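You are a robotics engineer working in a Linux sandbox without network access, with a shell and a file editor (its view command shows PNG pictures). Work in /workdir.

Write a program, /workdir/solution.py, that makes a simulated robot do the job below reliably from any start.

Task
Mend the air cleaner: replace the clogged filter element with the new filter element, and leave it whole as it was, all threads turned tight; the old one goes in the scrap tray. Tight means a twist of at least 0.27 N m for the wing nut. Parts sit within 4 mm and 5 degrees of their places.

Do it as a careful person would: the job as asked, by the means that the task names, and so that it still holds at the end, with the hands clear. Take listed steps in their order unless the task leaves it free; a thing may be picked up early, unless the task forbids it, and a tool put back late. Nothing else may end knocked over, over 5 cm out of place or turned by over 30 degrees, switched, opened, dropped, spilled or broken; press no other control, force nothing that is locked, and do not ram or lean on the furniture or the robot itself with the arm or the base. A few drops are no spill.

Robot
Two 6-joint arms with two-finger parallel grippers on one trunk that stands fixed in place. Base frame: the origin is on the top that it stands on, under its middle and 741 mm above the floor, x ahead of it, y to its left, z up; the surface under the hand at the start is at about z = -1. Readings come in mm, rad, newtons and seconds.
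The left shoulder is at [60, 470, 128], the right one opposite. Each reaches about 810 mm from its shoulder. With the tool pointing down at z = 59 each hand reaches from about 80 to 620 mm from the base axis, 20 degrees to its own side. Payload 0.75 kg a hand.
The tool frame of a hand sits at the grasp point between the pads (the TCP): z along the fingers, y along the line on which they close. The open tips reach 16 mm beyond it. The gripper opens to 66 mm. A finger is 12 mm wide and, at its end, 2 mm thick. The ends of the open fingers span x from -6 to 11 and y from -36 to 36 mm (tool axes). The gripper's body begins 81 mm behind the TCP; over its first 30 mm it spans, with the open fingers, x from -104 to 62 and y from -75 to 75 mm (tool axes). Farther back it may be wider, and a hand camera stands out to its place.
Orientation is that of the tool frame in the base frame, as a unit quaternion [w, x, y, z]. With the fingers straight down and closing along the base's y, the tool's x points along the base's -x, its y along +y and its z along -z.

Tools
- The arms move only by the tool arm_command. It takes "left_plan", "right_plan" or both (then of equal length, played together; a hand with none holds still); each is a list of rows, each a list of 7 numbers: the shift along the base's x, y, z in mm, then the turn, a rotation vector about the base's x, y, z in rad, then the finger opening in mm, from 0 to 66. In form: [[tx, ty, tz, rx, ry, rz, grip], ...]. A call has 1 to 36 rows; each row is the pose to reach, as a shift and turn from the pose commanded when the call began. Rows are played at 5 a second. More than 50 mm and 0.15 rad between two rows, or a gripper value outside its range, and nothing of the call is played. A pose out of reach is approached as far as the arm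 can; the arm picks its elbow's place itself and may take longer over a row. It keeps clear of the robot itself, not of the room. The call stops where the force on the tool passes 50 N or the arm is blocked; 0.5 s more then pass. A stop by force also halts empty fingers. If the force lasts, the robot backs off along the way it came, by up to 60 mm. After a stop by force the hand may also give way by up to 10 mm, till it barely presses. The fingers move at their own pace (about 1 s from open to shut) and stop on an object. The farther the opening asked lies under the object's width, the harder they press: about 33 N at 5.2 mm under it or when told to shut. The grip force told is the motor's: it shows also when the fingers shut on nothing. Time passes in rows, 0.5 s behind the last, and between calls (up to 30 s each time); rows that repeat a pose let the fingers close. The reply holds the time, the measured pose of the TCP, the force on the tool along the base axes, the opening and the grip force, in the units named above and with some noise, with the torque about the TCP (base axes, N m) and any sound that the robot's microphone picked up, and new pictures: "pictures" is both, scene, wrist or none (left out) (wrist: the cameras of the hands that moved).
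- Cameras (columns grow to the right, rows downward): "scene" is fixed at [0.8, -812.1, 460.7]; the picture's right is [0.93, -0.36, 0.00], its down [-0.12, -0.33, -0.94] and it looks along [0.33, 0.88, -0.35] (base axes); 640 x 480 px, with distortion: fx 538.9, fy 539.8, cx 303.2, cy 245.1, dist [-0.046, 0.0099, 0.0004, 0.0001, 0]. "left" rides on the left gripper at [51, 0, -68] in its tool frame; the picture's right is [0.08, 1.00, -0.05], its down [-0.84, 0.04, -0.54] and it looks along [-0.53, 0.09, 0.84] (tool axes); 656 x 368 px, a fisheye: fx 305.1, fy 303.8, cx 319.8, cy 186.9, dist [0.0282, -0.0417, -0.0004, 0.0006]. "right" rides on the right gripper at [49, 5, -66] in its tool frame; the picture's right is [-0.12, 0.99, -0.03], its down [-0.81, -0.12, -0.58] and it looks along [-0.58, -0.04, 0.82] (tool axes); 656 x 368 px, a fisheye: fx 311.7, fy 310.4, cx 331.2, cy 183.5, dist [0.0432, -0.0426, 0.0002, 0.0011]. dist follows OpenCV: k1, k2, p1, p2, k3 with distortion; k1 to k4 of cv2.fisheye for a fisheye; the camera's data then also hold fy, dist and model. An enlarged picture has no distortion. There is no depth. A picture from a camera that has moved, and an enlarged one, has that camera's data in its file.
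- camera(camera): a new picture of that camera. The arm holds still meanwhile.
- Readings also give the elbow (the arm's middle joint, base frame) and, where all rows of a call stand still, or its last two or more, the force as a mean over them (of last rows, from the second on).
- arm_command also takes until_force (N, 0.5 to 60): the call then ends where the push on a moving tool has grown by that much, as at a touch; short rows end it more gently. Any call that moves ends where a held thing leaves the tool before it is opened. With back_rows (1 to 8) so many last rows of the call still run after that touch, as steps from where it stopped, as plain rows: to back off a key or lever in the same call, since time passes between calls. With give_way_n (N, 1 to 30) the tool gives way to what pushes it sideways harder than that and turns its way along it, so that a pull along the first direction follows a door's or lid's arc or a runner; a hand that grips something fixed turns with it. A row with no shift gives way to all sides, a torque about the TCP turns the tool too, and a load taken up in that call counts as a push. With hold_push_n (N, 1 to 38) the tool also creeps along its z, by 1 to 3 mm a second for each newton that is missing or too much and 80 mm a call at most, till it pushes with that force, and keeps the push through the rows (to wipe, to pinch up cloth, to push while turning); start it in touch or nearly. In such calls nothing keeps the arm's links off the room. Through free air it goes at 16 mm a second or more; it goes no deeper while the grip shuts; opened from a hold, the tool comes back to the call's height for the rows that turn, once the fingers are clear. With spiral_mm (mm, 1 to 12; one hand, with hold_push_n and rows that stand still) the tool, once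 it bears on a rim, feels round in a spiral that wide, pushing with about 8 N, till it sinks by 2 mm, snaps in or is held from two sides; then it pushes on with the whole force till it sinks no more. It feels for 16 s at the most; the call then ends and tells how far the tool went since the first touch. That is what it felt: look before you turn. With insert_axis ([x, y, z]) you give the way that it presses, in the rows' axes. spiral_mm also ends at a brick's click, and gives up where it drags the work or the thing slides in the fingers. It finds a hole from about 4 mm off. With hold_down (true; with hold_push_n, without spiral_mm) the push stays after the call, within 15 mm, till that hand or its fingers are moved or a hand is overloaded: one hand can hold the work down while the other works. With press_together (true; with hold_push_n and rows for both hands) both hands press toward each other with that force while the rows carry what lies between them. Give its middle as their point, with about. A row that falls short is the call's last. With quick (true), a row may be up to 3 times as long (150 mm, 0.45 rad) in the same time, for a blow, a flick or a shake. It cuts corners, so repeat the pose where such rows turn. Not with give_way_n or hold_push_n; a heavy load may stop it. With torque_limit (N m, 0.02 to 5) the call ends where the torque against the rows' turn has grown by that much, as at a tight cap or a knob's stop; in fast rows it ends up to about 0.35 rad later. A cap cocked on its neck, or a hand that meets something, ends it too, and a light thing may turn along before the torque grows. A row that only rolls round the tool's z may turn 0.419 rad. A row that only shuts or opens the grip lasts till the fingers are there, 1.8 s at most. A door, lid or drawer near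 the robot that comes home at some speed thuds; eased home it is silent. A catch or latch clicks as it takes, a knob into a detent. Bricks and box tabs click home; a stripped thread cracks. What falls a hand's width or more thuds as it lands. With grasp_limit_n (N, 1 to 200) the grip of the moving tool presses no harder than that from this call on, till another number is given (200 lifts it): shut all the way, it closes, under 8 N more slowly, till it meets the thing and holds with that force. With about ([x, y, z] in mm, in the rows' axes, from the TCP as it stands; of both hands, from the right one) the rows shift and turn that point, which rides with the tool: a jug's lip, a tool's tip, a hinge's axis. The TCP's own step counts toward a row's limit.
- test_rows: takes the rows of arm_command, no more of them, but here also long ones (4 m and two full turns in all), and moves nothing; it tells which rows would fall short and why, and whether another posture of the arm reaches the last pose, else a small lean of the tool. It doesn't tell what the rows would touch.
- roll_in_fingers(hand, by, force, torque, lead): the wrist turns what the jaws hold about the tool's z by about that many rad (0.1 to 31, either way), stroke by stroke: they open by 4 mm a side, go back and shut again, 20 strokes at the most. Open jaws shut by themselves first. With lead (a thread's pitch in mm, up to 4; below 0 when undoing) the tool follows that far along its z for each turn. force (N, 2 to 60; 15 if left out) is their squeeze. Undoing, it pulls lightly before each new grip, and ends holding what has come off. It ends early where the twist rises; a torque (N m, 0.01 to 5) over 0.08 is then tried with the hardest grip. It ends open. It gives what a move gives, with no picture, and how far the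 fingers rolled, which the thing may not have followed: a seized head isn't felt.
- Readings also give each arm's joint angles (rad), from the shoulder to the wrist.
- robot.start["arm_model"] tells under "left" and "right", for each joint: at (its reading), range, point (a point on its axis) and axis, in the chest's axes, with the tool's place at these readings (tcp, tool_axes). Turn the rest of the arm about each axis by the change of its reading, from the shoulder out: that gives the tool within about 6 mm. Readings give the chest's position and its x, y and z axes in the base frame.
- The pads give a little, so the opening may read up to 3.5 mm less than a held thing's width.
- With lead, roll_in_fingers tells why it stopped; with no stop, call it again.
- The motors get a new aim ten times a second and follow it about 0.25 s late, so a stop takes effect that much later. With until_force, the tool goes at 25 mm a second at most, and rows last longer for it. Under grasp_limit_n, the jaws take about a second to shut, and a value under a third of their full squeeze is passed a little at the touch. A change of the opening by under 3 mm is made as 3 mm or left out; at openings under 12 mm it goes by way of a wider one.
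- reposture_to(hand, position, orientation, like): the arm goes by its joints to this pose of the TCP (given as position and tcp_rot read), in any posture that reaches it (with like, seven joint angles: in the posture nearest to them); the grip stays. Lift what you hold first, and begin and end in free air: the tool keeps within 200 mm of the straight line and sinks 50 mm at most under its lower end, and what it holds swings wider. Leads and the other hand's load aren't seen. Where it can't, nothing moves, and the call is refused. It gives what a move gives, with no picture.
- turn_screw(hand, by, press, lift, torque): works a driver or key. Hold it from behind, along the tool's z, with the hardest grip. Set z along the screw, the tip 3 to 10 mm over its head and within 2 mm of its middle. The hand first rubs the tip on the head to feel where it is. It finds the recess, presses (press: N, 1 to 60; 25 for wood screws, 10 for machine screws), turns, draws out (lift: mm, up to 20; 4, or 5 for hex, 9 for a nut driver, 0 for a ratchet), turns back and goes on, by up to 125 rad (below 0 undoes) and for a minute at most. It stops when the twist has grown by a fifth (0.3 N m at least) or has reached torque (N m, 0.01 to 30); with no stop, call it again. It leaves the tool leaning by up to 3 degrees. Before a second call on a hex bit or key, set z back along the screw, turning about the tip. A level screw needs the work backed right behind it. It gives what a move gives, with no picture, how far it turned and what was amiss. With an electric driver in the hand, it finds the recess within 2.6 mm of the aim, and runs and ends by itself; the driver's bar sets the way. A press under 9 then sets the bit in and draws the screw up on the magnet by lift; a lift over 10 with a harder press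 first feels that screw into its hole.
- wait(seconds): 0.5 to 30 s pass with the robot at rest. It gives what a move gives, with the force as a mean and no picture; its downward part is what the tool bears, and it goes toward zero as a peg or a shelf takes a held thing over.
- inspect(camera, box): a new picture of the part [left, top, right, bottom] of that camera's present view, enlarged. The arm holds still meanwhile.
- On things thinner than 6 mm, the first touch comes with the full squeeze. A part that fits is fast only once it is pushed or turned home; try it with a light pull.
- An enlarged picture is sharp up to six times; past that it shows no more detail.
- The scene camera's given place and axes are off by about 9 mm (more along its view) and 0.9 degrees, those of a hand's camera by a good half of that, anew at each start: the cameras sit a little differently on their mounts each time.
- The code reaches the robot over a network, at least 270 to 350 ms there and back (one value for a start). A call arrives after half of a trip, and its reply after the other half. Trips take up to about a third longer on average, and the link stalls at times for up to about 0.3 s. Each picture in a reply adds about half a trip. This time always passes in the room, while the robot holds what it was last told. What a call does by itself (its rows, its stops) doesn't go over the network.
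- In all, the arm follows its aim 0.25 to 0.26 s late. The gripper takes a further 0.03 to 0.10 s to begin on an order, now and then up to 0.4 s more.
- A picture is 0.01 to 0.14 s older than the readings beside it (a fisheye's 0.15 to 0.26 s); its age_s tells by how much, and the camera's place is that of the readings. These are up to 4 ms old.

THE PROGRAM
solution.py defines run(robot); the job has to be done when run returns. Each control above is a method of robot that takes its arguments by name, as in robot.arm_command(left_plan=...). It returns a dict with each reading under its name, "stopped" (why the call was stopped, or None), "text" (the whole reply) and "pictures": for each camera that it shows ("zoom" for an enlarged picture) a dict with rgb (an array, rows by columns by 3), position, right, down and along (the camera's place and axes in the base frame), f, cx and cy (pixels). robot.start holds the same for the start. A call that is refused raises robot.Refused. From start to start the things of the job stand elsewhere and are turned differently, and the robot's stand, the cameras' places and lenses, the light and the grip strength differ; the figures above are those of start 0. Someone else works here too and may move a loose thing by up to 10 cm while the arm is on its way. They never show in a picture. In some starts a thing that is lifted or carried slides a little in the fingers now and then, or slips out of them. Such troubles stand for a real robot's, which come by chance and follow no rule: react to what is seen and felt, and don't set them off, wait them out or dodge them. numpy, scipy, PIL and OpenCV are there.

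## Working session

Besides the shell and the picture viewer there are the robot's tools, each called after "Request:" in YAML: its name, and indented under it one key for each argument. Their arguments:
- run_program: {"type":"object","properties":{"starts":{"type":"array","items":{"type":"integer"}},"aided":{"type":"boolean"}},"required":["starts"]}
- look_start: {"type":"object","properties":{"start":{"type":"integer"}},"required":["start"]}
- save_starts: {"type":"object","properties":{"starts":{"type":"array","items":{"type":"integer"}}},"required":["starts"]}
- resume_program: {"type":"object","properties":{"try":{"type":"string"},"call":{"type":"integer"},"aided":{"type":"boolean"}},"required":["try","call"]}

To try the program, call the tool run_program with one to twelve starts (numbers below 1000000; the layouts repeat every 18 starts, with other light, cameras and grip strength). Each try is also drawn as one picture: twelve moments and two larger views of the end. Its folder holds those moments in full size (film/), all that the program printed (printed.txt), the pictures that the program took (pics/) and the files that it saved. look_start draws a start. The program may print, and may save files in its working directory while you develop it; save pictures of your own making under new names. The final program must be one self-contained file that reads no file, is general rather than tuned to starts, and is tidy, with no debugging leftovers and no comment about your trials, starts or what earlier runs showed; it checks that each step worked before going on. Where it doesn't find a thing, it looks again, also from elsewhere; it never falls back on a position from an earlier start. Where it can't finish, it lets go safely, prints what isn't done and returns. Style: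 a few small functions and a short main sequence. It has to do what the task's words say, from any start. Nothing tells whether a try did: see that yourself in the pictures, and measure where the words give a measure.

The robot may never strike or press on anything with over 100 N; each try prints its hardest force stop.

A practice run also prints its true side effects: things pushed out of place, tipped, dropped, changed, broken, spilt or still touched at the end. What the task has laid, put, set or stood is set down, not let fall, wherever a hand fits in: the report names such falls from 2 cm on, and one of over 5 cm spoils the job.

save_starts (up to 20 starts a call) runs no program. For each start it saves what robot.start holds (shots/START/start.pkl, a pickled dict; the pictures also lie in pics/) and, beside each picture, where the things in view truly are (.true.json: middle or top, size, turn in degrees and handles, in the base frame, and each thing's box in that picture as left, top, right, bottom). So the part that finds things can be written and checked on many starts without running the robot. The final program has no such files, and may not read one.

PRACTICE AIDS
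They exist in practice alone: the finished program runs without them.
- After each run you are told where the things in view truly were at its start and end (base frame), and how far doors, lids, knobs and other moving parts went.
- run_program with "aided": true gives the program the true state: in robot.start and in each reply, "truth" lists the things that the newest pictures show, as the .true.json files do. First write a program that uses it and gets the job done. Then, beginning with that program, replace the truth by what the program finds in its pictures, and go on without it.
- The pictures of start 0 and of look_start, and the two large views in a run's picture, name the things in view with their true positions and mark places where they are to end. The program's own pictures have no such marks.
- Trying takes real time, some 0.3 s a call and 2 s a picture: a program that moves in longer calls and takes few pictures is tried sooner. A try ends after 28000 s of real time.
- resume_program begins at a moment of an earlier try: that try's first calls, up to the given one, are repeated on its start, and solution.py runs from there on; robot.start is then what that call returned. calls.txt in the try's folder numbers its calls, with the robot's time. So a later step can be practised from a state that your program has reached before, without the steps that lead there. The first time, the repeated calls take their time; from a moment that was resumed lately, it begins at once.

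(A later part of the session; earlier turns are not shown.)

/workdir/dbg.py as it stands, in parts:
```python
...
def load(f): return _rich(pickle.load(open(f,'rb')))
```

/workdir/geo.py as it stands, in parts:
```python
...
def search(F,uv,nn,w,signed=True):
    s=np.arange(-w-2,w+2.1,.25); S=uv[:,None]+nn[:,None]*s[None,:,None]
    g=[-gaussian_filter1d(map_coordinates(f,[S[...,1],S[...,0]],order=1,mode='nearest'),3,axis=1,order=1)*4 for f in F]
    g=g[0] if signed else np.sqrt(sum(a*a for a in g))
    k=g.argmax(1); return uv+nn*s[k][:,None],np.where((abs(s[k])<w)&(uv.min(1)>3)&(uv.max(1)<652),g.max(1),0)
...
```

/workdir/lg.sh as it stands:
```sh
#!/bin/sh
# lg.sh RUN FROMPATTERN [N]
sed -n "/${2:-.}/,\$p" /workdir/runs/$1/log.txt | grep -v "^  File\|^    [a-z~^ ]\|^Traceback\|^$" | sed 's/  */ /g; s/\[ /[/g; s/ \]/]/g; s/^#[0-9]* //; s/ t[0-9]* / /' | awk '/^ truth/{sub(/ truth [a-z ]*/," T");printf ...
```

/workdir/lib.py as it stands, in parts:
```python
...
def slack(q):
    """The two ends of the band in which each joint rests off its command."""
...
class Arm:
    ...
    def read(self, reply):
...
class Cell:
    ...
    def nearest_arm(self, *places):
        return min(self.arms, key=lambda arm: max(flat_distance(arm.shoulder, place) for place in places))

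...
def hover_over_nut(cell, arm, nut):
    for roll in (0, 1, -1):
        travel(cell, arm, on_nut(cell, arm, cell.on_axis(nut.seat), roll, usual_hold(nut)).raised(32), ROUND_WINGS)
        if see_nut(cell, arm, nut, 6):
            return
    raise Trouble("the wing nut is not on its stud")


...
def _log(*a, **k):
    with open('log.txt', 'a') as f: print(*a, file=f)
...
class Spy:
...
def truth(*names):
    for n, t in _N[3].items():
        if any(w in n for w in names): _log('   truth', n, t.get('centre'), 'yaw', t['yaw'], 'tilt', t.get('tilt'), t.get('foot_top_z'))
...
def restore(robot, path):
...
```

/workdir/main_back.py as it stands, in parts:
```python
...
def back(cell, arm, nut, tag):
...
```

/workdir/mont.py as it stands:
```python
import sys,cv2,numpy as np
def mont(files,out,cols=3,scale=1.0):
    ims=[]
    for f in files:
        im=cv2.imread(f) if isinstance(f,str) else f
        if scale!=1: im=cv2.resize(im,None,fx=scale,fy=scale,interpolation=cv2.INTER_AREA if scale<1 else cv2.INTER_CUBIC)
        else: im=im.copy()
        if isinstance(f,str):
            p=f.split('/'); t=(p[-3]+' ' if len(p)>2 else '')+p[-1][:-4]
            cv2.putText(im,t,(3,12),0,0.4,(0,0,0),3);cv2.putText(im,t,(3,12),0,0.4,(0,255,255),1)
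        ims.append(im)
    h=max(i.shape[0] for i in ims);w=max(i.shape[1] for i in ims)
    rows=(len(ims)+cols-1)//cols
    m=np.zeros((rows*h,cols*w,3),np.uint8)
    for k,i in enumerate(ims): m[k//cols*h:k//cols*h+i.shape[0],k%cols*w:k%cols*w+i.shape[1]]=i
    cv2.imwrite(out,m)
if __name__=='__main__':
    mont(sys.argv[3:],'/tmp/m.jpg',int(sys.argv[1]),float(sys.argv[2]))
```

```bash
cd /workdir; grep -h "^  !" runs/02[1-8]_*/log.txt | sed 's/^  ! c[0-9]* t[0-9]* //' | cut -c1-60 | sort | uniq -c | sort -rn | head; grep -il "force" runs/02[1-8]_*/log.txt; grep -h "gripped" runs/02[468]_*/log.txt | awk '{print ($5>22?"washer":($5<9?"none":"hub"))}' | sort | uniq -c; cat runs/027_start101/pics/003_zoom.json | head -c 600
```

```text
     13 ['heard: thud']
      6 ["left hand out of reach, approached as far as the arm can: 
      5 ["right hand out of reach, approached as far as the arm can:
      3 stopped in row 3 (right hand): the held thing left the tool;
      2 stopped in row 9 (right hand): the force on the tool passed 
      2 stopped in row 7 (right hand): the force on the tool passed 
      2 stopped in row 6 (right hand): the held thing left the tool;
      2 stopped in row 4 (left hand): the held thing left the tool; 
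      2 stopped in row 3 (left hand): the held thing left the tool; 
      2 stopped in row 2 (right hand): the held thing left the tool;
runs/021_start12/log.txt
runs/022_start19/log.txt
runs/022_start21/log.txt
runs/022_start27/log.txt
runs/022_start31/log.txt
    572 hub
     10 washer
{"position": [142.6, 430.2, 382.5], "right": [0.3202, 0.9441, -0.0792], "down": [0.681, -0.1713, 0.712], "along": [0.6585, -0.2818, -0.6978], "f": 217.3, "cx": 287.4, "cy": 465.8, "age_s": 0.233}
```

```bash
cd /workdir && cat > seq.py <<'E'
import sys,glob,json,numpy as np
d='runs/'+sys.argv[1]
C={int(l.split()[0]):(float(l.split()[1]),l.split()[3]) for l in open(d+'/calls.txt')}
last=0;out=[]
for f in sorted(glob.glob(d+'/pics/*_zoom.json')):
    n=int(f.split('/')[-1][:3]); j=json.load(open(f)); j=j.get('camera',j) if not 'position' in j else j
    p=np.round(j['position']).astype(int)
    out.append(f"{n}(+{n-last}) {p[0]},{p[1]},{p[2]}"); last=n
print(' | '.join(out[int(sys.argv[2]):]))
E
python3 seq.py 027_start101 20; echo; python3 seq.py 027_start110 20
```

```text
62(+1) 142,435,383 | 66(+4) 147,-429,383 | 67(+1) 142,435,383 | 68(+1) 147,-429,383 | 72(+4) 178,-314,210 | 74(+2) 223,-367,205 | 75(+1) 142,435,383 | 80(+5) 147,-429,382 | 83(+3) 252,47,288 | 85(+2) 321,81,284 | 88(+3) 289,64,266 | 99(+11) 314,-28,239 | 100(+1) 320,72,235 | 110(+10) 315,-30,238 | 122(+12) 315,-29,236 | 133(+11) 315,-28,237 | 145(+12) 314,-28,237 | 157(+12) 315,-27,239 | 168(+11) 315,-27,237 | 181(+13) 314,-28,237 | 193(+12) 315,-33,234 | 204(+11) 314,-29,242 | 218(+14) 315,-29,240 | 229(+11) 314,-28,241 | 242(+13) 315,-30,239 | 264(+22) 41,298,102 | 277(+13) 44,301,134 | 279(+2) -10,249,139 | 282(+3) 255,42,277 | 284(+2) 324,77,272 | 286(+2) 313,71,255 | 297(+11) 313,72,250 | 302(+5) 297,531,106 |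 317(+15) 302,566,126 | 319(+2) 322,494,130 | 322(+3) 247,59,321 | 325(+3) 316,92,311 | 327(+2) 311,70,238 | 337(+10) 313,67,264 | 342(+5) 117,191,121 | 355(+13) 100,181,208 | 357(+2) 173,203,202 | 360(+3) 320,85,286 | 362(+2) 252,48,293 | 366(+4) 246,58,210 | 375(+9) 247,58,273 | 379(+4) 283,493,329 | 382(+3) 257,325,165 | 409(+27) 281,330,215 | 412(+3) 310,399,208 | 415(+3) 233,388,330 | 419(+4) 228,-362,206 | 421(+2) 183,-310,209 | 425(+4) 157,-324,126 | 434(+9) 160,-323,123 | 440(+6) 286,-48,279 | 454(+14) 286,-47,177 | 463(+9) 252,49,292 | 465(+2) 320,84,287 | 468(+3) 172,203,200 | 470(+2) 102,180,205 | 472(+2) 115,195,123 | 481(+9) 116,193,117 | 487(+6) 311,70,273 | 508(+21) 310,68,204 | 514(+6) 312,94,315 | 517(+3) 248,56,318 | 520(+3) 321,494,130 | 522(+2) 299,567,126 | 524(+2) 298,526,105 | 533(+9) 298,526,102 | 538(+5) 313,67,255 | 555(+17) 311,68,220 | 561(+6) 322,78,270 | 563(+2) 256,41,277 | 566(+3) 42,302,133 | 568(+2) -10,250,137 | 571(+3) 39,297,109 | 580(+9) 40,296,105 | 585(+5) 301,-26,261 | 593(+8) 299,-26,244 | 596(+3) 356,5,239 | 603(+7) 321,82,286 | 605(+2) 253,46,289 | 607(+2) 289,65,266 | 625(+18) 350,-8,236 | 643(+18) 350,-9,238 | 660(+17) 352,-10,242 | 679(+19) 349,-8,238 | 696(+17) 350,-7,241 | 714(+18) 350,-9,233 | 731(+17) 351,-9,236 | 749(+18) 350,-9,236 | 766(+17) 351,-9,233 | 784(+18) 350,-8,237 | 792(+8) 272,50,231 | 809(+17) 351,-8,232 | 827(+18) 350,-8,235 | 859(+32) 344,57,232 | 881(+22) 267,-3,236 | 893(+12) 265,2,239 | 916(+23) 262,29,237 | 938(+22) 270,49,244 | 964(+26) 296,67,239 | 987(+23) 320,71,234

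61(+1) 145,423,381 | 65(+4) 143,-422,380 | 66(+1) 145,423,381 | 67(+1) 143,-422,380 | 71(+4) 214,-225,210 | 73(+2) 260,-289,211 | 74(+1) 145,423,381 | 79(+5) 144,-422,380 | 81(+2) 336,107,290 | 84(+3) 292,62,294 | 87(+3) 312,84,270 | 98(+11) 356,16,241 | 110(+12) 357,18,239 | 122(+12) 357,16,240 | 137(+15) 356,15,238 | 155(+18) 356,16,240 | 169(+14) 356,15,239 | 184(+15) 357,15,241 | 197(+13) 358,15,241 | 218(+21) 297,549,110 | 232(+14) 323,528,140 | 234(+2) 288,583,137 | 238(+4) 340,105,276 | 240(+2) 292,59,279 | 242(+2) 357,96,259 | 253(+11) 357,96,257 | 258(+5) 435,267,111 | 272(+14) 433,265,133 | 274(+2) 466,208,136 | 277(+3) 284,73,322 | 280(+3) 330,118,318 | 282(+2) 356,92,244 | 291(+9) 355,95,269 | 297(+6) 152,209,124 | 309(+12) 173,213,206 | 312(+3) 118,180,208 | 315(+3) 288,66,298 | 317(+2) 336,110,293 | 320(+3) 268,68,221 | 330(+10) 269,70,282 | 334(+4) 267,505,334 | 337(+3) 250,346,167 | 364(+27) 282,353,216 | 366(+2) 291,418,213 | 370(+4) 224,400,335 | 374(+4) 222,-268,210 | 376(+2) 299,-276,212 | 380(+4) 206,-294,133 | 389(+9) 207,-294,128 | 395(+6) 336,-34,280 | 406(+11) 329,-24,183 | 415(+9) 289,67,297 | 417(+2) 335,110,293 | 420(+3) 174,212,206 | 422(+2) 119,179,209 | 424(+2) 153,210,125 | 434(+10) 154,209,122 | 439(+5) 354,93,283 | 462(+23) 354,93,211 | 468(+6) 329,120,321 | 470(+2) 283,73,322 | 473(+3) 434,265,131 | 475(+2) 466,208,132 | 477(+2) 435,266,111 | 487(+10) 435,265,107 | 492(+5) 354,95,260 | 506(+14) 354,94,227 | 513(+7) 339,105,279 | 515(+2) 292,59,278 | 518(+3) 324,529,139 | 520(+2) 288,583,137 | 522(+2) 298,549,111 | 531(+9) 299,550,106 | 537(+6) 346,14,262 | 543(+6) 342,12,244 | 546(+3) 382,44,253 | 559(+13) 335,14,261 | 562(+3) 384,52,264 | 571(+9) 343,10,262 | 574(+3) 382,51,264 | 585(+11) 344,15,265 | 588(+3) 383,55,264 | 599(+11) 342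,15,251 | 607(+8) 290,61,289 | 609(+2) 335,108,288 | 611(+2) 311,83,275 | 630(+19) 380,40,236 | 650(+20) 380,41,239 | 668(+18) 380,40,236 | 687(+19) 380,40,237 | 704(+17) 379,40,236 | 722(+18) 379,40,237 | 739(+17) 379,41,238 | 757(+18) 380,40,237 | 776(+19) 379,40,237 | 810(+34) 381,40,237 | 832(+22) 316,87,239 | 849(+17) 319,90,239 | 870(+21) 337,96,236 | 885(+15) 337,98,239
```

```bash
cd /workdir && p=runs/027_start110/pics; python3 mont.py 4 0.45 $p/531_zoom.png $p/537_zoom.png $p/543_zoom.png $p/546_zoom.png $p/559_zoom.png $p/562_zoom.png $p/571_zoom.png $p/574_zoom.png $p/585_zoom.png $p/588_zoom.png $p/599_zoom.png $p/607_zoom.png; ls $p | tail -1; awk '$4=="inspect"{n++} {print $0, n}' runs/027_start110/calls.txt | sed -n '495,575p' | awk '{printf "%s %s %s | ", $1,$2,substr($4,1,3)}'
```

```text
885_zoom.png
495 862.2 arm | 496 864.3 arm | 497 865.9 arm | 498 871.2 arm | 499 876.3 arm | 500 879.5 arm | 501 880.6 arm | 502 881.7 arm | 503 882.7 arm | 504 883.7 arm | 505 885.5 arm | 506 885.9 ins | 507 891.1 arm | 508 896.1 arm | 509 896.5 ins | 510 897.9 arm | 511 903.2 arm | 512 908.2 arm | 513 911.2 arm | 514 912.2 arm | 515 913.2 arm | 516 914.3 arm | 517 915.5 arm | 518 915.8 ins | 519 920.9 arm | 520 925.7 arm | 521 926.0 ins | 522 927.5 arm | 523 932.8 arm | 524 937.8 arm | 525 941.2 arm | 526 942.3 arm | 527 943.3 arm | 528 944.4 arm | 529 945.4 arm | 530 946.8 arm | 531 947.1 ins | 532 952.2 arm | 533 957.1 arm | 534 957.4 ins | 535 958.9 arm | 536 964.1 arm | 537 969.2 arm | 538 972.6 arm | 539 973.6 arm | 540 974.9 arm | 541 976.5 arm | 542 977.9 arm | 543 979.4 arm | 544 980.8 arm | 545 981.1 ins | 546 986.1 arm | 547 987.1 arm | 548 988.5 arm | 549 989.6 rep | 550 991.9 arm | 551 993.7 arm | 552 994.0 ins | 553 997.9 arm | 554 998.2 ins | 555 1004.0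 arm | 556 1004.3 ins | 557 1007.8 arm | 558 1009.4 arm | 559 1010.4 arm | 560 1012.2 arm | 561 1013.2 arm | 562 1014.9 arm | 563 1016.7 arm | 564 1018.3 arm | 565 1019.8 arm | 566 1021.4 arm | 567 1023.1 arm | 568 1024.7 arm | 569 1026.2 arm | 570 1027.6 arm | 571 1029.0 arm | 572 1030.1 arm | 573 1031.1 arm | 574 1032.7 arm | 575 1033.0 ins | 
```

View /tmp/m.jpg

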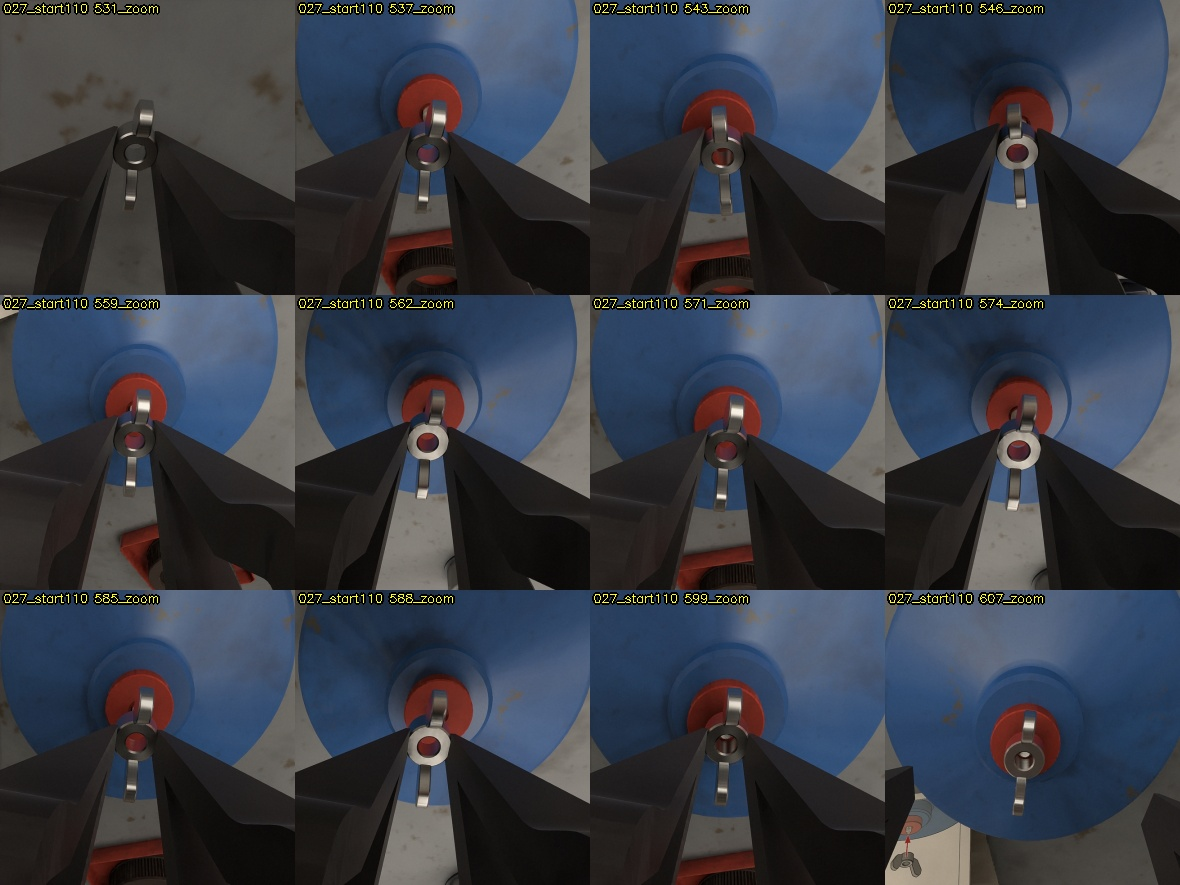

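```bash
cd /workdir; p=runs/027_start101/pics; python3 mont.py 4 0.42 $p/827_zoom.png $p/859_zoom.png $p/881_zoom.png $p/893_zoom.png $p/916_zoom.png $p/938_zoom.png $p/964_zoom.png $p/987_zoom.png; awk '{d=$2-t; t=$2; if ($1>=822) printf "%s%s %.1f | ", ($4=="inspect"?"\nINS":($4=="reposture_to"?"R":"")),$1,d}' runs/027_start101/calls.txt
```

```text
822 1.1 | 823 1.7 | 824 1.0 | 825 1.5 | 826 1.9 | 827 1.3 | 828 1.0 | 829 1.7 | 
INS830 0.4 | R831 1.5 | 832 2.2 | 833 1.3 | 834 1.7 | 835 1.1 | 836 1.5 | 837 1.2 | 838 1.1 | 839 1.0 | 840 1.1 | 841 1.0 | 842 1.1 | 843 1.1 | 844 1.3 | 845 1.3 | 846 1.3 | 847 1.3 | 848 1.3 | 849 1.3 | 850 1.2 | 851 1.2 | 852 1.7 | 
INS853 0.3 | R854 1.5 | 855 2.3 | 856 1.1 | 857 1.9 | 858 1.0 | 859 1.5 | 860 1.2 | 861 1.3 | 862 1.2 | 863 1.3 | 864 1.5 | 865 1.3 | 866 1.2 | 867 1.3 | 868 1.3 | 869 1.3 | 870 1.5 | 871 1.2 | 872 1.1 | 873 1.6 | 
INS874 0.4 | R875 1.5 | 876 2.5 | 877 1.0 | 878 1.7 | 879 1.1 | 880 1.6 | 881 1.1 | 882 1.1 | 883 1.0 | 884 1.1 | 885 1.3 | 886 1.3 | 887 1.3 | 888 1.2 | 889 1.3 | 890 1.3 | 891 1.2 | 892 1.3 | 893 1.3 | 894 1.2 | 895 1.3 | 896 1.3 | 897 1.3 | 898 1.0 | 899 1.7 | 
INS900 0.4 | R901 1.5 | 902 2.5 | 903 1.2 | 904 2.1 | 905 1.0 | 906 1.5 | 907 1.3 | 908 1.1 | 909 1.3 | 910 1.3 | 911 1.3 | 912 1.2 | 913 1.5 | 914 1.3 | 915 1.3 | 916 1.3 | 917 1.4 | 918 1.2 | 919 1.3 | 920 1.3 | 921 1.0 | 922 1.7 | 
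INS923 0.4 | R924 1.5 | 925 2.5 | 926 1.1 | 927 1.6 | 928 1.1 | 929 1.7 | 930 1.4 | 931 1.2 | 932 1.0 | 933 1.1 | 934 1.3 | 935 1.2 | 936 1.1 | 937 1.6 | 
INS938 0.4 | 939 1.4 | 940 1.3 | R941 1.1 | 942 2.0 | 943 1.5 | 944 3.7 | 
```

View /tmp/m.jpg

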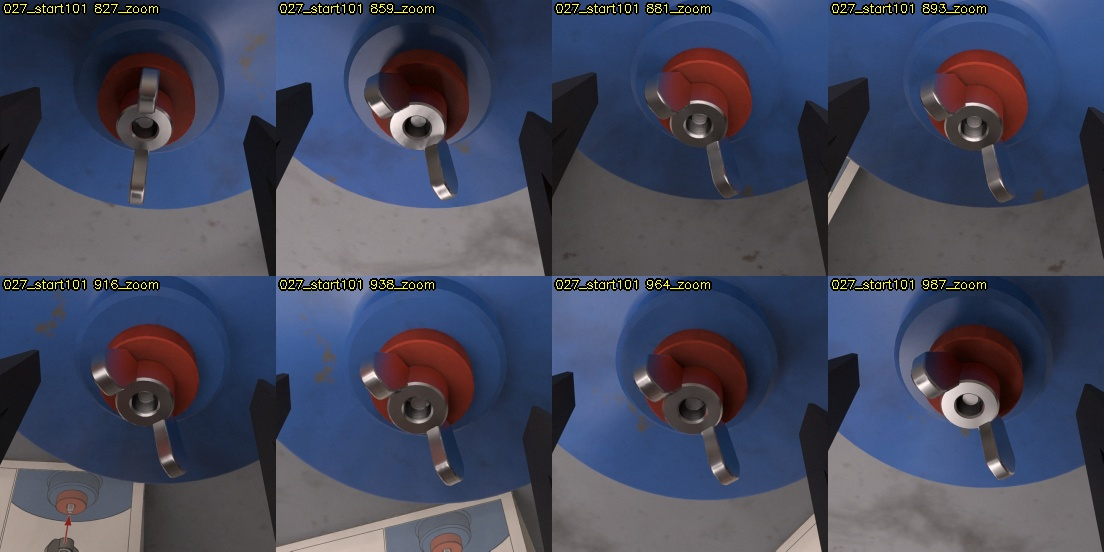

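```bash
cd /workdir; sed -n '/^def withdraw/,$p' main_back.py; for r in 028_start101 028_start110; do echo $r; ./lg.sh $r "CHECKPOINT cal" | sed -n '1,/CHECKPOINT unscrew/p' | grep -c gripped; done; ./lg.sh 028_start101 "CHECKPOINT screw_on" | grep twist | tail -28 | awk '{printf "%s:%s(%s) ", $3,$4,$6}'; cat tw.py
```

```text
def withdraw(cell):
    free_hands(cell)
    for arm in sorted(cell.arms, key=lambda arm: arm.pose.p[2]):
        park(arm)


def back(cell, arm, nut, tag):
    foot, roll = grip_nut(cell, arm, nut, -1)
    out = []
    for i in range(24):
        roll_nut(cell, arm, foot, roll, roll - 0.08, usual_hold(nut)); roll -= 0.08
        out.append(int(100 * arm.twist))
    roll_nut(cell, arm, foot, roll, -END_ROLL, usual_hold(nut))
    note("BACK", tag, *out, "free", arm.twist)
    arm.set_grip(ROUND_WINGS)
    see_nut(cell, arm, nut)


@guarded
def run(robot):
    cell = _C[0] = Cell(Spy(robot))
    nut, washer, lid, old, new = survey(cell)
    arm = cell.nearest_arm(cell.top)
    hover_over_nut(cell, arm, nut)
    back(cell, arm, nut, "as found")
    for i in range(2):
        tighten(cell, nut)
        back(cell, arm, nut, "mine")
028_start101
14
028_start110
9
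0.31:-0.19(-5.0) 0.37:-0.1(-17.0) 0.43:-0.07(-5.9) 0.49:-0.27(-3.7) 0.55:-0.24(2.9) 0.61:-0.23(-4.9) 0.67:-0.22(2.3) 0.73:-0.24(-0.1) 0.79:-0.16(2.7) 0.85:-0.1(-0.8) 0.91:-0.16(3.7) 0.97:-0.13(-2.3) 1.03:-0.11(-10.0) 1.09:-0.43(1.9) 1.15:-0.57(2.9) 1.21:-0.67(3.1) 1.27:-0.11(-7.5) 1.33:-0.78(3.1) 1.39:-0.89(9.0) 1.45:-1.25(3.7) -2.01:-0.17(-0.1) -1.95:-0.1(-16.9) -1.89:-0.11(-9.8) -1.83:-0.08(-9.5) -1.77:-0.24(-14.3) -1.71:-0.27(-6.5) -1.65:-0.65(-0.2) -1.59:-1.12(-0.6) import glob,re,sys
for d in sorted(sum((glob.glob('runs/'+a) for a in sys.argv[1:]),[])):
    out=[]
    for l in open(d+'/log.txt').read().split('CHECKPOINT screw_on')[-1].split('\n'):
        if '  twist' in l: out.append('%d'%(-100*float(l.split()[5])))
        if ' gripped' in l: out.append('|')
        m=re.search(r't\d+ nut \S+ \[.*\] (\S+)',l)
        if m: out.append('y%.0f'%float(m[1]))
    print(d[14:],' '.join(out[-22:]))
```

```bash
cd /workdir && cp src/z_main.py main_full.py && python3 - <<'E'
s=open('main_back.py').read()
s=s[:s.index('@guarded')]+'''@guarded
def run(robot):
    _log(robot.start["text"][-300:])
    cell = restore(Spy(robot), "/workdir/runs/028_start101/ck_tighten_win.pkl")
    for arm in cell.arms:
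        arm.read(robot.start); arm.adrift = True; arm.lag = slack(arm.q).mean(0)
    nut = cell.parts[0]
    arm = cell.nearest_arm(cell.top)
    hover_over_nut(cell, arm, nut); truth("lid", "washer", "new")
    for i in range(2):
        back(cell, arm, nut, "mine"); truth("lid", "washer")
'''
s=s.replace('range(24):\n        roll_nut','range(24 if roll < 0 else 32):\n        roll_nut')
open('src/z_main.py','w').write(s)
E
./build.sh && cp main_full.py src/z_main.py
```

```text
(no output)
```

Request:
resume_program:
  try: "027_start101"
  call: 944
  aided: true

```text
start 101: the program ran to its end; ended at 1726 s after 69 calls; force stops 1, the hardest at 50 N; side effects: the hand isn't clear of ac nut; picture: runs/029_start101/film.png
truly, at the start (base frame, mm): new filter element middle [235.0, -315.0, 13.0], turned 39.0 degrees; air cleaner lid middle [313.0, 20.0, 121.0], turned -95.0 degrees; sealing washer middle [313.0, 20.0, 140.0], turned -95.0 degrees; wing nut middle [313.0, 20.0, 155.0], turned -95.0 degrees; clogged filter element middle [313.0, 20.0, 93.0], turned -95.0 degrees; scrap top [327.0, 346.0, -5.0], turned -84.0 degrees; scrap tray middle [327.0, 346.0, 6.0], turned -84.0 degrees; air cleaner leaflet middle [571.0, -217.0, 124.0], turned -94.0 degrees
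truly, at the end (base frame, mm): new filter element middle [314.0, 21.0, 93.0], turned 101.0 degrees; air cleaner lid middle [312.0, 21.0, 121.0], turned -93.0 degrees; sealing washer middle [313.0, 20.0, 140.0], turned -90.0 degrees; wing nut middle [313.0, 20.0, 155.0], turned -125.0 degrees; clogged filter element middle [332.0, 350.0, 16.0], turned -47.0 degrees; scrap top [327.0, 346.0, -5.0], turned -84.0 degrees; air cleaner leaflet middle [571.0, -217.0, 124.0], turned -94.0 degrees; scrap tray middle [327.0, 346.0, 6.0], turned -84.0 degrees
```

```bash
cd /workdir && cut -c1-220 runs/029_start101/log.txt
```

```text
t_joint angles: [0.396, -0.75, 0.0, 1.845, 0.056, 1.772, 0.038]
right_elbow: [-89.0, -531.9, 388.2]
left joints allow a turn about the tool's z of: [2.967, -2.967]
chest position: [-0.0, -0.0, 127.9]
chest axes: [[1.0, 0.0, 0.0], [0.0, 1.0, 0.0], [0.0, 0.0, 1.0]]
stops so far: 1, the hardest at 50 N
#214 c873 t1635 nut 0.64 [ 0.13  0.06 -0.9 ] 119.72
   truth wing nut [313.0, 20.0, 155.0] yaw 121.0 tilt 0 [145.0, 166.0]
   truth new filter element [314.0, 21.0, 93.0] yaw 101.0 tilt 0 [71.0, 115.0]
   truth air cleaner lid [312.0, 21.0, 121.0] yaw -93.0 tilt 0 [107.0, 135.0]
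   truth sealing washer [313.0, 20.0, 140.0] yaw -90.0 tilt 0 [135.0, 145.0]
#215 c878 t1643 gripped 13.4 -0.02
#216 c903 t1679 BACK mine 23 35 26 17 19 14 12 38 58 69 74 77 89 96 188 193 180 156 146 150 173 167 136 117 free 1.37
#217 c906 t1681 nut 0.28 [ 1.99 -0.03 -1.34] 58.45
   truth wing nut [313.0, 20.0, 155.0] yaw -132.0 tilt 0 [145.0, 166.0]
   truth air cleaner lid [312.0, 21.0, 121.0] yaw -93.0 tilt 0 [107.0, 135.0]
   truth sealing washer [313.0, 20.0, 140.0] yaw -90.0 tilt 0 [135.0, 145.0]
#218 c911 t1693 gripped 35.0 -0.02
#219 c936 t1722 BACK mine 51 49 38 41 51 40 24 11 7 -6 -22 -12 -14 -21 -45 -34 20 10 9 7 3 14 29 29 free 1.46
#220 c939 t1725 nut 0.25 [ 0.95  0.02 -1.94] 62.97
   truth wing nut [313.0, 20.0, 155.0] yaw -125.0 tilt 0 [145.0, 166.0]
   truth air cleaner lid [312.0, 21.0, 121.0] yaw -93.0 tilt 0 [107.0, 135.0]
   truth sealing washer [313.0, 20.0, 140.0] yaw -90.0 tilt 0 [135.0, 145.0]
```

```bash
cd /workdir; cat > tw2.py <<'E'
import glob,re,sys
def w(a): return int((a+180)%360-180)
for d in sorted(sum((glob.glob('runs/'+a) for a in sys.argv[1:]),[])):
    T=open(d+'/log.txt').read()
    n0=re.search(r'truth wing nut .*? yaw (\S+)',T); l0=re.search(r'truth air cleaner lid .*? yaw (\S+)',T)
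    if not n0 or 'CHECKPOINT tighten' not in T: continue
    n0=float(n0[1]); l0=float(l0[1]) if l0 else 999
    out=[];tw=[]
    for l in T.split('CHECKPOINT screw_on')[-1].split('\n'):
        if '  twist' in l: tw.append(-float(l.split()[5]))
        m=re.search(r'truth wing nut .*? yaw (\S+)',l)
        if m:
            out.append(f"{max(tw+[0]):.1f}@{w(float(m[1])-n0)}"); tw=[]
    print(d[5:],'nut-lid',w(n0-l0),':',' '.join(out[-5:]))
E
python3 tw2.py '02[2468]_*'; grep -h -A2 BACK runs/025*/log.txt | grep -v "^--" | cut -c1-150 | sed 's/   truth wing nut \[.*\] yaw/ T/' | head -30
```

```text
022_start18 nut-lid 0 : 0.0@-177 0.0@3 0.0@-177 0.3@25 0.7@-5
022_start22 nut-lid 0 : 0.0@-4 0.0@176 0.0@-4 0.0@176 0.7@92
022_start23 nut-lid -18 : 0.0@-100 0.0@81 0.0@-101 0.4@90 0.8@77
022_start25 nut-lid 107 : 0.0@59 0.0@-121 0.0@59 0.6@-89 1.2@-137
022_start28 nut-lid 133 : 0.0@37 0.0@-143 0.0@37 0.7@-60 0.0@-60
022_start29 nut-lid 0 : 0.0@-121 0.0@59 0.0@-121 0.0@60 0.8@-2
022_start32 nut-lid 0 : 0.0@-15 0.0@166 0.0@-15 0.0@165 0.7@93
022_start34 nut-lid 0 : 0.0@-180 0.0@0 0.0@-180 0.7@106 0.0@106
024_start36 nut-lid 0 : 0.0@-178 0.0@2 0.0@-178 0.5@6 0.9@-9
024_start37 nut-lid -1 : 0.0@-13 0.0@167 0.0@-12 0.2@168 0.9@112
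024_start38 nut-lid 55 : 0.0@4 0.0@-176 0.0@4 0.0@-176 0.7@39
024_start39 nut-lid 0 : 0.0@-127 0.0@53 0.0@-127 0.0@53 0.9@-28
024_start40 nut-lid 0 : 0.0@-5 0.0@176 0.0@-4 0.0@176 0.8@89
024_start41 nut-lid -19 : 0.0@-97 0.0@83 0.0@-97 0.3@100 0.7@70
024_start42 nut-lid -140 : 0.0@23 0.0@-157 0.0@23 0.0@-157 0.8@108
024_start43 nut-lid 107 : 0.0@-122 0.0@58 0.0@-122 0.0@58 0.8@-86
024_start44 nut-lid 0 : 0.0@-118 0.0@62 0.0@-118 0.5@97 0.7@87
024_start45 nut-lid 0 : 0.0@-133 0.0@47 0.0@-134 0.3@67 0.9@51
024_start46 nut-lid 133 : 0.0@-143 0.0@37 0.0@-144 0.0@37 0.7@-42
024_start49 nut-lid 0 : 0.0@-171 0.0@10 0.0@-171 0.5@23 1.2@-6
026_start47 nut-lid 0 : 0.0@-120 0.0@60 0.9@-3 0.0@-3 0.9@-6
026_start48 nut-lid 0 : 1.0@-31 0.0@-31 0.0@-31 1.0@-33 0.0@-33
026_start50 nut-lid 0 : 0.0@-14 0.0@166 1.0@52 0.0@52 0.9@50
026_start51 nut-lid 0 : 0.0@178 0.8@33 1.0@21 0.0@21 1.2@-9
026_start52 nut-lid 0 : 0.0@1 0.0@-179 1.0@96 0.0@96 1.1@95
026_start53 nut-lid -117 : 0.0@116 0.0@-65 1.0@-157 0.0@-157 1.0@-173
026_start54 nut-lid 0 : 0.0@-178 0.3@9 0.9@-14 0.0@-14 1.0@-21
026_start55 nut-lid 0 : 0.0@-12 0.0@168 0.9@104 0.0@104 1.1@100
026_start57 nut-lid 0 : 0.2@-127 1.0@130 0.0@130 0.9@129 0.0@129
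026_start59 nut-lid -19 : 0.0@-100 0.4@95 0.9@74 0.0@74 1.1@69
026_start63 nut-lid 0 : 0.0@-134 0.3@71 0.9@46 0.0@46 1.0@44
026_start67 nut-lid -1 : 0.0@-170 0.4@20 1.0@-26 0.0@-26 1.1@-29
028_start101 nut-lid 0 : 0.0@-120 0.0@60 0.0@60 1.2@-10 1.1@-15
028_start110 nut-lid 55 : 0.8@37 1.1@19 1.1@6 1.4@-11 1.5@-15
#29 c94 t161 BACK as found 16 23 24 24 17 15 16 21 26 19 27 19 11 4 5 5 5 3 4 10 8 1 4 0 free 0.04
#30 c97 t164 nut 0.6 [ 0.07 -0.14  0.22] -4.18
 T 175.0 tilt 0 [139.0, 158.0]
#45 c167 t283 BACK mine 25 26 24 19 13 13 19 23 30 29 19 14 8 2 9 9 1 4 1 5 7 3 4 6 free 0.06
#46 c170 t286 nut 0.58 [ 0.14 -0.28  0.25] -4.08
 T 175.0 tilt 0 [139.0, 158.0]
#60 c240 t408 BACK mine 22 24 20 19 16 7 21 22 24 23 16 7 5 0 1 5 5 3 7 0 8 6 11 7 free 0.07
#61 c242 t411   grip shift 60 [ 0.66  0.72 -3.31]
#62 c243 t411 nut 0.57 [ 0.1  -0.2  -0.24] 175.63
#29 c94 t141 BACK as found 25 18 25 19 16 10 8 5 10 10 9 8 9 13 9 10 7 9 3 9 10 12 5 5 free 0.06
#30 c96 t143   grip shift 60 [-0.01 -0.01 -2.41]
#31 c97 t143 nut 0.62 [-0.13 -0.   -0.06] 102.31
#41 c154 t225 BACK mine 25 29 28 22 13 9 13 8 5 4 8 12 10 6 6 8 7 8 9 5 10 6 12 6 free 0.07
#42 c157 t228 nut 0.63 [-0.2  -0.    0.51] 101.73
 T 102.0 tilt 0 [148.0, 168.0]
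#62 c213 t311 BACK mine 27 29 23 21 18 13 11 11 7 9 11 11 11 6 6 1 6 5 7 5 5 8 6 6 free 0.04
#63 c216 t314 nut 0.59 [-0.35 -0.    0.5 ] 101.64
 T 102.0 tilt 0 [148.0, 168.0]
#29 c95 t149 BACK as found 32 30 22 22 21 12 23 33 29 24 13 7 5 5 2 5 3 5 8 5 8 8 6 3 free 0.06
#30 c98 t152 nut 0.56 [-0.44 -0.01 -0.2 ] 64.55
 T 64.0 tilt 0 [142.0, 162.0]
#41 c154 t237 BACK mine 31 29 27 21 15 11 17 29 28 22 21 10 5 2 5 6 4 3 8 4 4 2 2 3 free 0.02
#42 c157 t240 nut 0.58 [-0.46 -0.02 -0.11] 64.85
 T 65.0 tilt 0 [142.0, 162.0]
#53 c212 t324 BACK mine 25 24 25 23 20 10 13 35 10 3 3 4 4 6 4 2 4 5 4 6 6 7 7 4 free 0.05
#54 c215 t327 nut 0.65 [-0.3  -0.01 -0.15] 75.35
 T 76.0 tilt 0 [142.0, 162.0]
#30 c98 t149 BACK as found 3 5 8 4 6 5 6 4 3 8 5 9 3 6 2 8 3 4 7 10 8 4 9 4 free 0.02
#31 c101 t152 nut 0.66 [ 0.   -0.    0.71] 35.13
 T -145.0 tilt 0 [149.0, 169.0]
```

```bash
cd /workdir; cat > turns.py <<'E'
import glob,re,sys
rows=[]
for d in sorted(sum((glob.glob('runs/'+a) for a in sys.argv[1:]),[])):
    T=open(d+'/log.txt').read()
    if 'CHECKPOINT tighten' not in T or 'truth wing nut' not in T: continue
    size=float(re.search(r'size (\S+)',T)[1])
    l0=float(re.search(r'truth air cleaner lid .*? yaw (\S+)',T)[1])
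    off=T.split('CHECKPOINT unscrew')[0]
    y=None;tot=0;lo=0;hi=None
    for l in off.split('\n'):
        m=re.search(r'truth wing nut .*? yaw (\S+)',l)
        if m:
            v=float(m[1])
            if y is None: tot=(v-l0+30)%360-30; s0=tot
            else: tot+=(v-y+30)%360-30
            y=v
        m=re.search(r' pull (\d+) (\S+)',l)
        if m and float(m[2])>14: break
    on=T[T.rindex('offered wing nut')-400:].split('CHECKPOINT tighten')[0]
    ys=[float(v) for v in re.findall(r'truth wing nut .*? yaw (\S+)',on)]
    k=len(re.findall('truth wing nut',on[:400]))-1
    ys=ys[max(k,0):]
    t=sum((a-b+20)%360-20 for a,b in zip(ys,ys[1:]))
    tw=max(-float(v) for v in re.findall(r'  twist \S+ (\S+)',on))
    n=int(d.split('start')[1])
    rows.append((n%18,d[5:8],n,size,int(s0),tot/360,t/360,tw))
for r in sorted(rows,key=lambda r:(round(r[3]/1.5),r[0])): print('L%-2d %s %3d size %.1f short %3d  off %.2f..+.5  on %.2f tw %.1f'%r,' on/size %.4f'%(r[6]/r[3]))
E
python3 turns.py '02[2468]_*'
```

```text
L0  024  36 size 129.7 short   0  off 4.36..+.5  on 4.85 tw 0.9  on/size 0.0374
L0  026  54 size 129.6 short   0  off 4.37..+.5  on 4.86 tw 0.9  on/size 0.0375
L0  022  18 size 129.8 short   0  off 4.54..+.5  on 4.83 tw 0.7  on/size 0.0372
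L6  024  42 size 129.9 short 220  off 5.03..+.5  on 5.58 tw 0.8  on/size 0.0429
L12 026  48 size 130.6 short   0  off 5.36..+.5  on 5.90 tw 1.0  on/size 0.0452
L1  024  37 size 132.0 short  -1  off 6.32..+.5  on 6.47 tw 0.9  on/size 0.0490
L1  026  55 size 131.8 short   0  off 6.32..+.5  on 6.49 tw 0.9  on/size 0.0492
L8  024  44 size 136.8 short   0  off 6.03..+.5  on 6.24 tw 0.7  on/size 0.0456
L3  024  39 size 139.9 short   0  off 4.52..+.5  on 5.04 tw 0.9  on/size 0.0360
L3  026  57 size 140.1 short   0  off 4.52..+.5  on 5.60 tw 1.0  on/size 0.0399
L5  022  23 size 140.2 short -18  off 3.56..+.5  on 4.84 tw 0.8  on/size 0.0345
L5  026  59 size 139.9 short -19  off 3.55..+.5  on 4.84 tw 0.9  on/size 0.0346
L5  024  41 size 140.3 short -19  off 3.54..+.5  on 4.86 tw 0.7  on/size 0.0346
L15 026  51 size 142.8 short   0  off 5.85..+.5  on 6.25 tw 1.0  on/size 0.0437
L10 024  46 size 144.7 short 133  off 4.83..+.5  on 6.03 tw 0.7  on/size 0.0416
L11 022  29 size 144.6 short   0  off 6.88..+.5  on 6.98 tw 0.8  on/size 0.0483
L11 026  47 size 144.8 short   0  off 6.53..+.5  on 6.95 tw 0.9  on/size 0.0480
L11 028 101 size 144.6 short   0  off 6.53..+.5  on 7.02 tw 1.2  on/size 0.0486
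L2  024  38 size 145.3 short  55  off 4.03..+.5  on 5.22 tw 0.7  on/size 0.0359
L2  028 110 size 145.0 short  55  off 4.02..+.5  on 5.36 tw 1.5  on/size 0.0370
L10 022  28 size 145.2 short 133  off 4.98..+.5  on 6.08 tw 0.7  on/size 0.0419
L13 024  49 size 147.3 short   0  off 4.39..+.5  on 4.86 tw 1.2  on/size 0.0330
L13 026  67 size 146.9 short  -1  off 4.30..+.5  on 4.91 tw 1.0  on/size 0.0334
L16 022  34 size 147.6 short   0  off 5.59..+.5  on 5.52 tw 0.7  on/size 0.0374
L14 022  32 size 149.0 short   0  off 5.47..+.5  on 5.51 tw 0.7  on/size 0.0370
L16 026  52 size 148.8 short   0  off 5.36..+.5  on 5.54 tw 1.0  on/size 0.0373
L7  022  25 size 150.0 short 107  off 5.97..+.5  on 6.35 tw 1.2  on/size 0.0423
L7  024  43 size 149.3 short 107  off 5.82..+.5  on 6.21 tw 0.8  on/size 0.0416
L9  024  45 size 149.3 short   0  off 4.49..+.5  on 4.80 tw 0.9  on/size 0.0321
L9  026  63 size 149.7 short   0  off 4.49..+.5  on 4.81 tw 0.9  on/size 0.0321
L14 026  50 size 149.6 short   0  off 5.32..+.5  on 5.64 tw 1.0  on/size 0.0377
L17 026  53 size 149.8 short 243  off 5.36..+.5  on 6.57 tw 1.0  on/size 0.0439
L4  022  22 size 151.2 short   0  off 5.35..+.5  on 5.54 tw 0.7  on/size 0.0367
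L4  024  40 size 151.5 short   0  off 5.35..+.5  on 5.55 tw 0.8  on/size 0.0366
```

```bash
cd /workdir && cat ed.py; grep -n "def play" -A18 src/c_kin.py; grep -n "on_nut\|roll_nut" src/*.py | cut -c1-170
```

```text
def sub(f,a,b):
    f='/workdir/src/'+f; s=open(f).read(); assert s.count(a)==1,(f,a,s.count(a)); open(f,'w').write(s.replace(a,b))
def between(f,a,z,b):
    f='/workdir/src/'+f; s=open(f).read(); assert s.count(a)==1,(f,a,s.count(a)); i=s.index(a); j=s.index(z,i+1) if z else len(s); open(f,'w').write(s[:i]+b+s[j:])
142:    def play(self, rows, **options):
143-        """Send joint commands; False if the call was cut short."""
144-        start = forward(self.shoulder, self.q - self.lag)
145-        plan = [[*start.step_to(forward(self.shoulder, row)), self.grip] for row in rows]
146-        self.read(self.robot.arm_command(**{self.name + "_plan": plan}, **options))
147-        whole = not self.reply["stopped"] and "out of reach" not in self.reply["text"]
148-        self.lag = (self.q - rows[-1]) * whole
149-        if self.load:
150-            part = self.load
151-            part.pose = self.pose @ self.held
152-            if self.opening < 0.6 * part.width or "left the tool" in self.reply["text"]:
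153-                self.load, part.fell = None, True
154-                raise Trouble(f"the {part.name} slipped out of the fingers")
155-        return whole
156-
157-    def path(self, pose, step):
158-        """Joint targets along the straight way from here to the pose."""
159-        first, last, here = self.q, self.joints(pose), self.pose
160-        targets = [first]
src/g_nut.py:10:def on_nut(cell, arm, foot, roll, held):
src/g_nut.py:34:    tool = on_nut(cell, arm, foot, roll, usual_hold(nut))
src/g_nut.py:43:def roll_nut(cell, arm, foot, first, last, held):
src/g_nut.py:45:    arm.command([arm.joints(on_nut(cell, arm, foot, roll, held)) for roll in rolls], contact=True)
src/g_nut.py:68:        travel(cell, arm, on_nut(cell, arm, cell.on_axis(nut.seat), roll, usual_hold(nut)).raised(32), ROUND_WINGS)
src/g_nut.py:82:            roll_nut(cell, arm, foot, roll, -END_ROLL, usual_hold(nut))
src/g_nut.py:105:        roll_nut(cell, arm, foot, 0.3 - END_ROLL, END_ROLL - 0.3, arm.held)
src/g_nut.py:123:        roll_nut(cell, arm, foot, roll, goal, usual_hold(nut))
```

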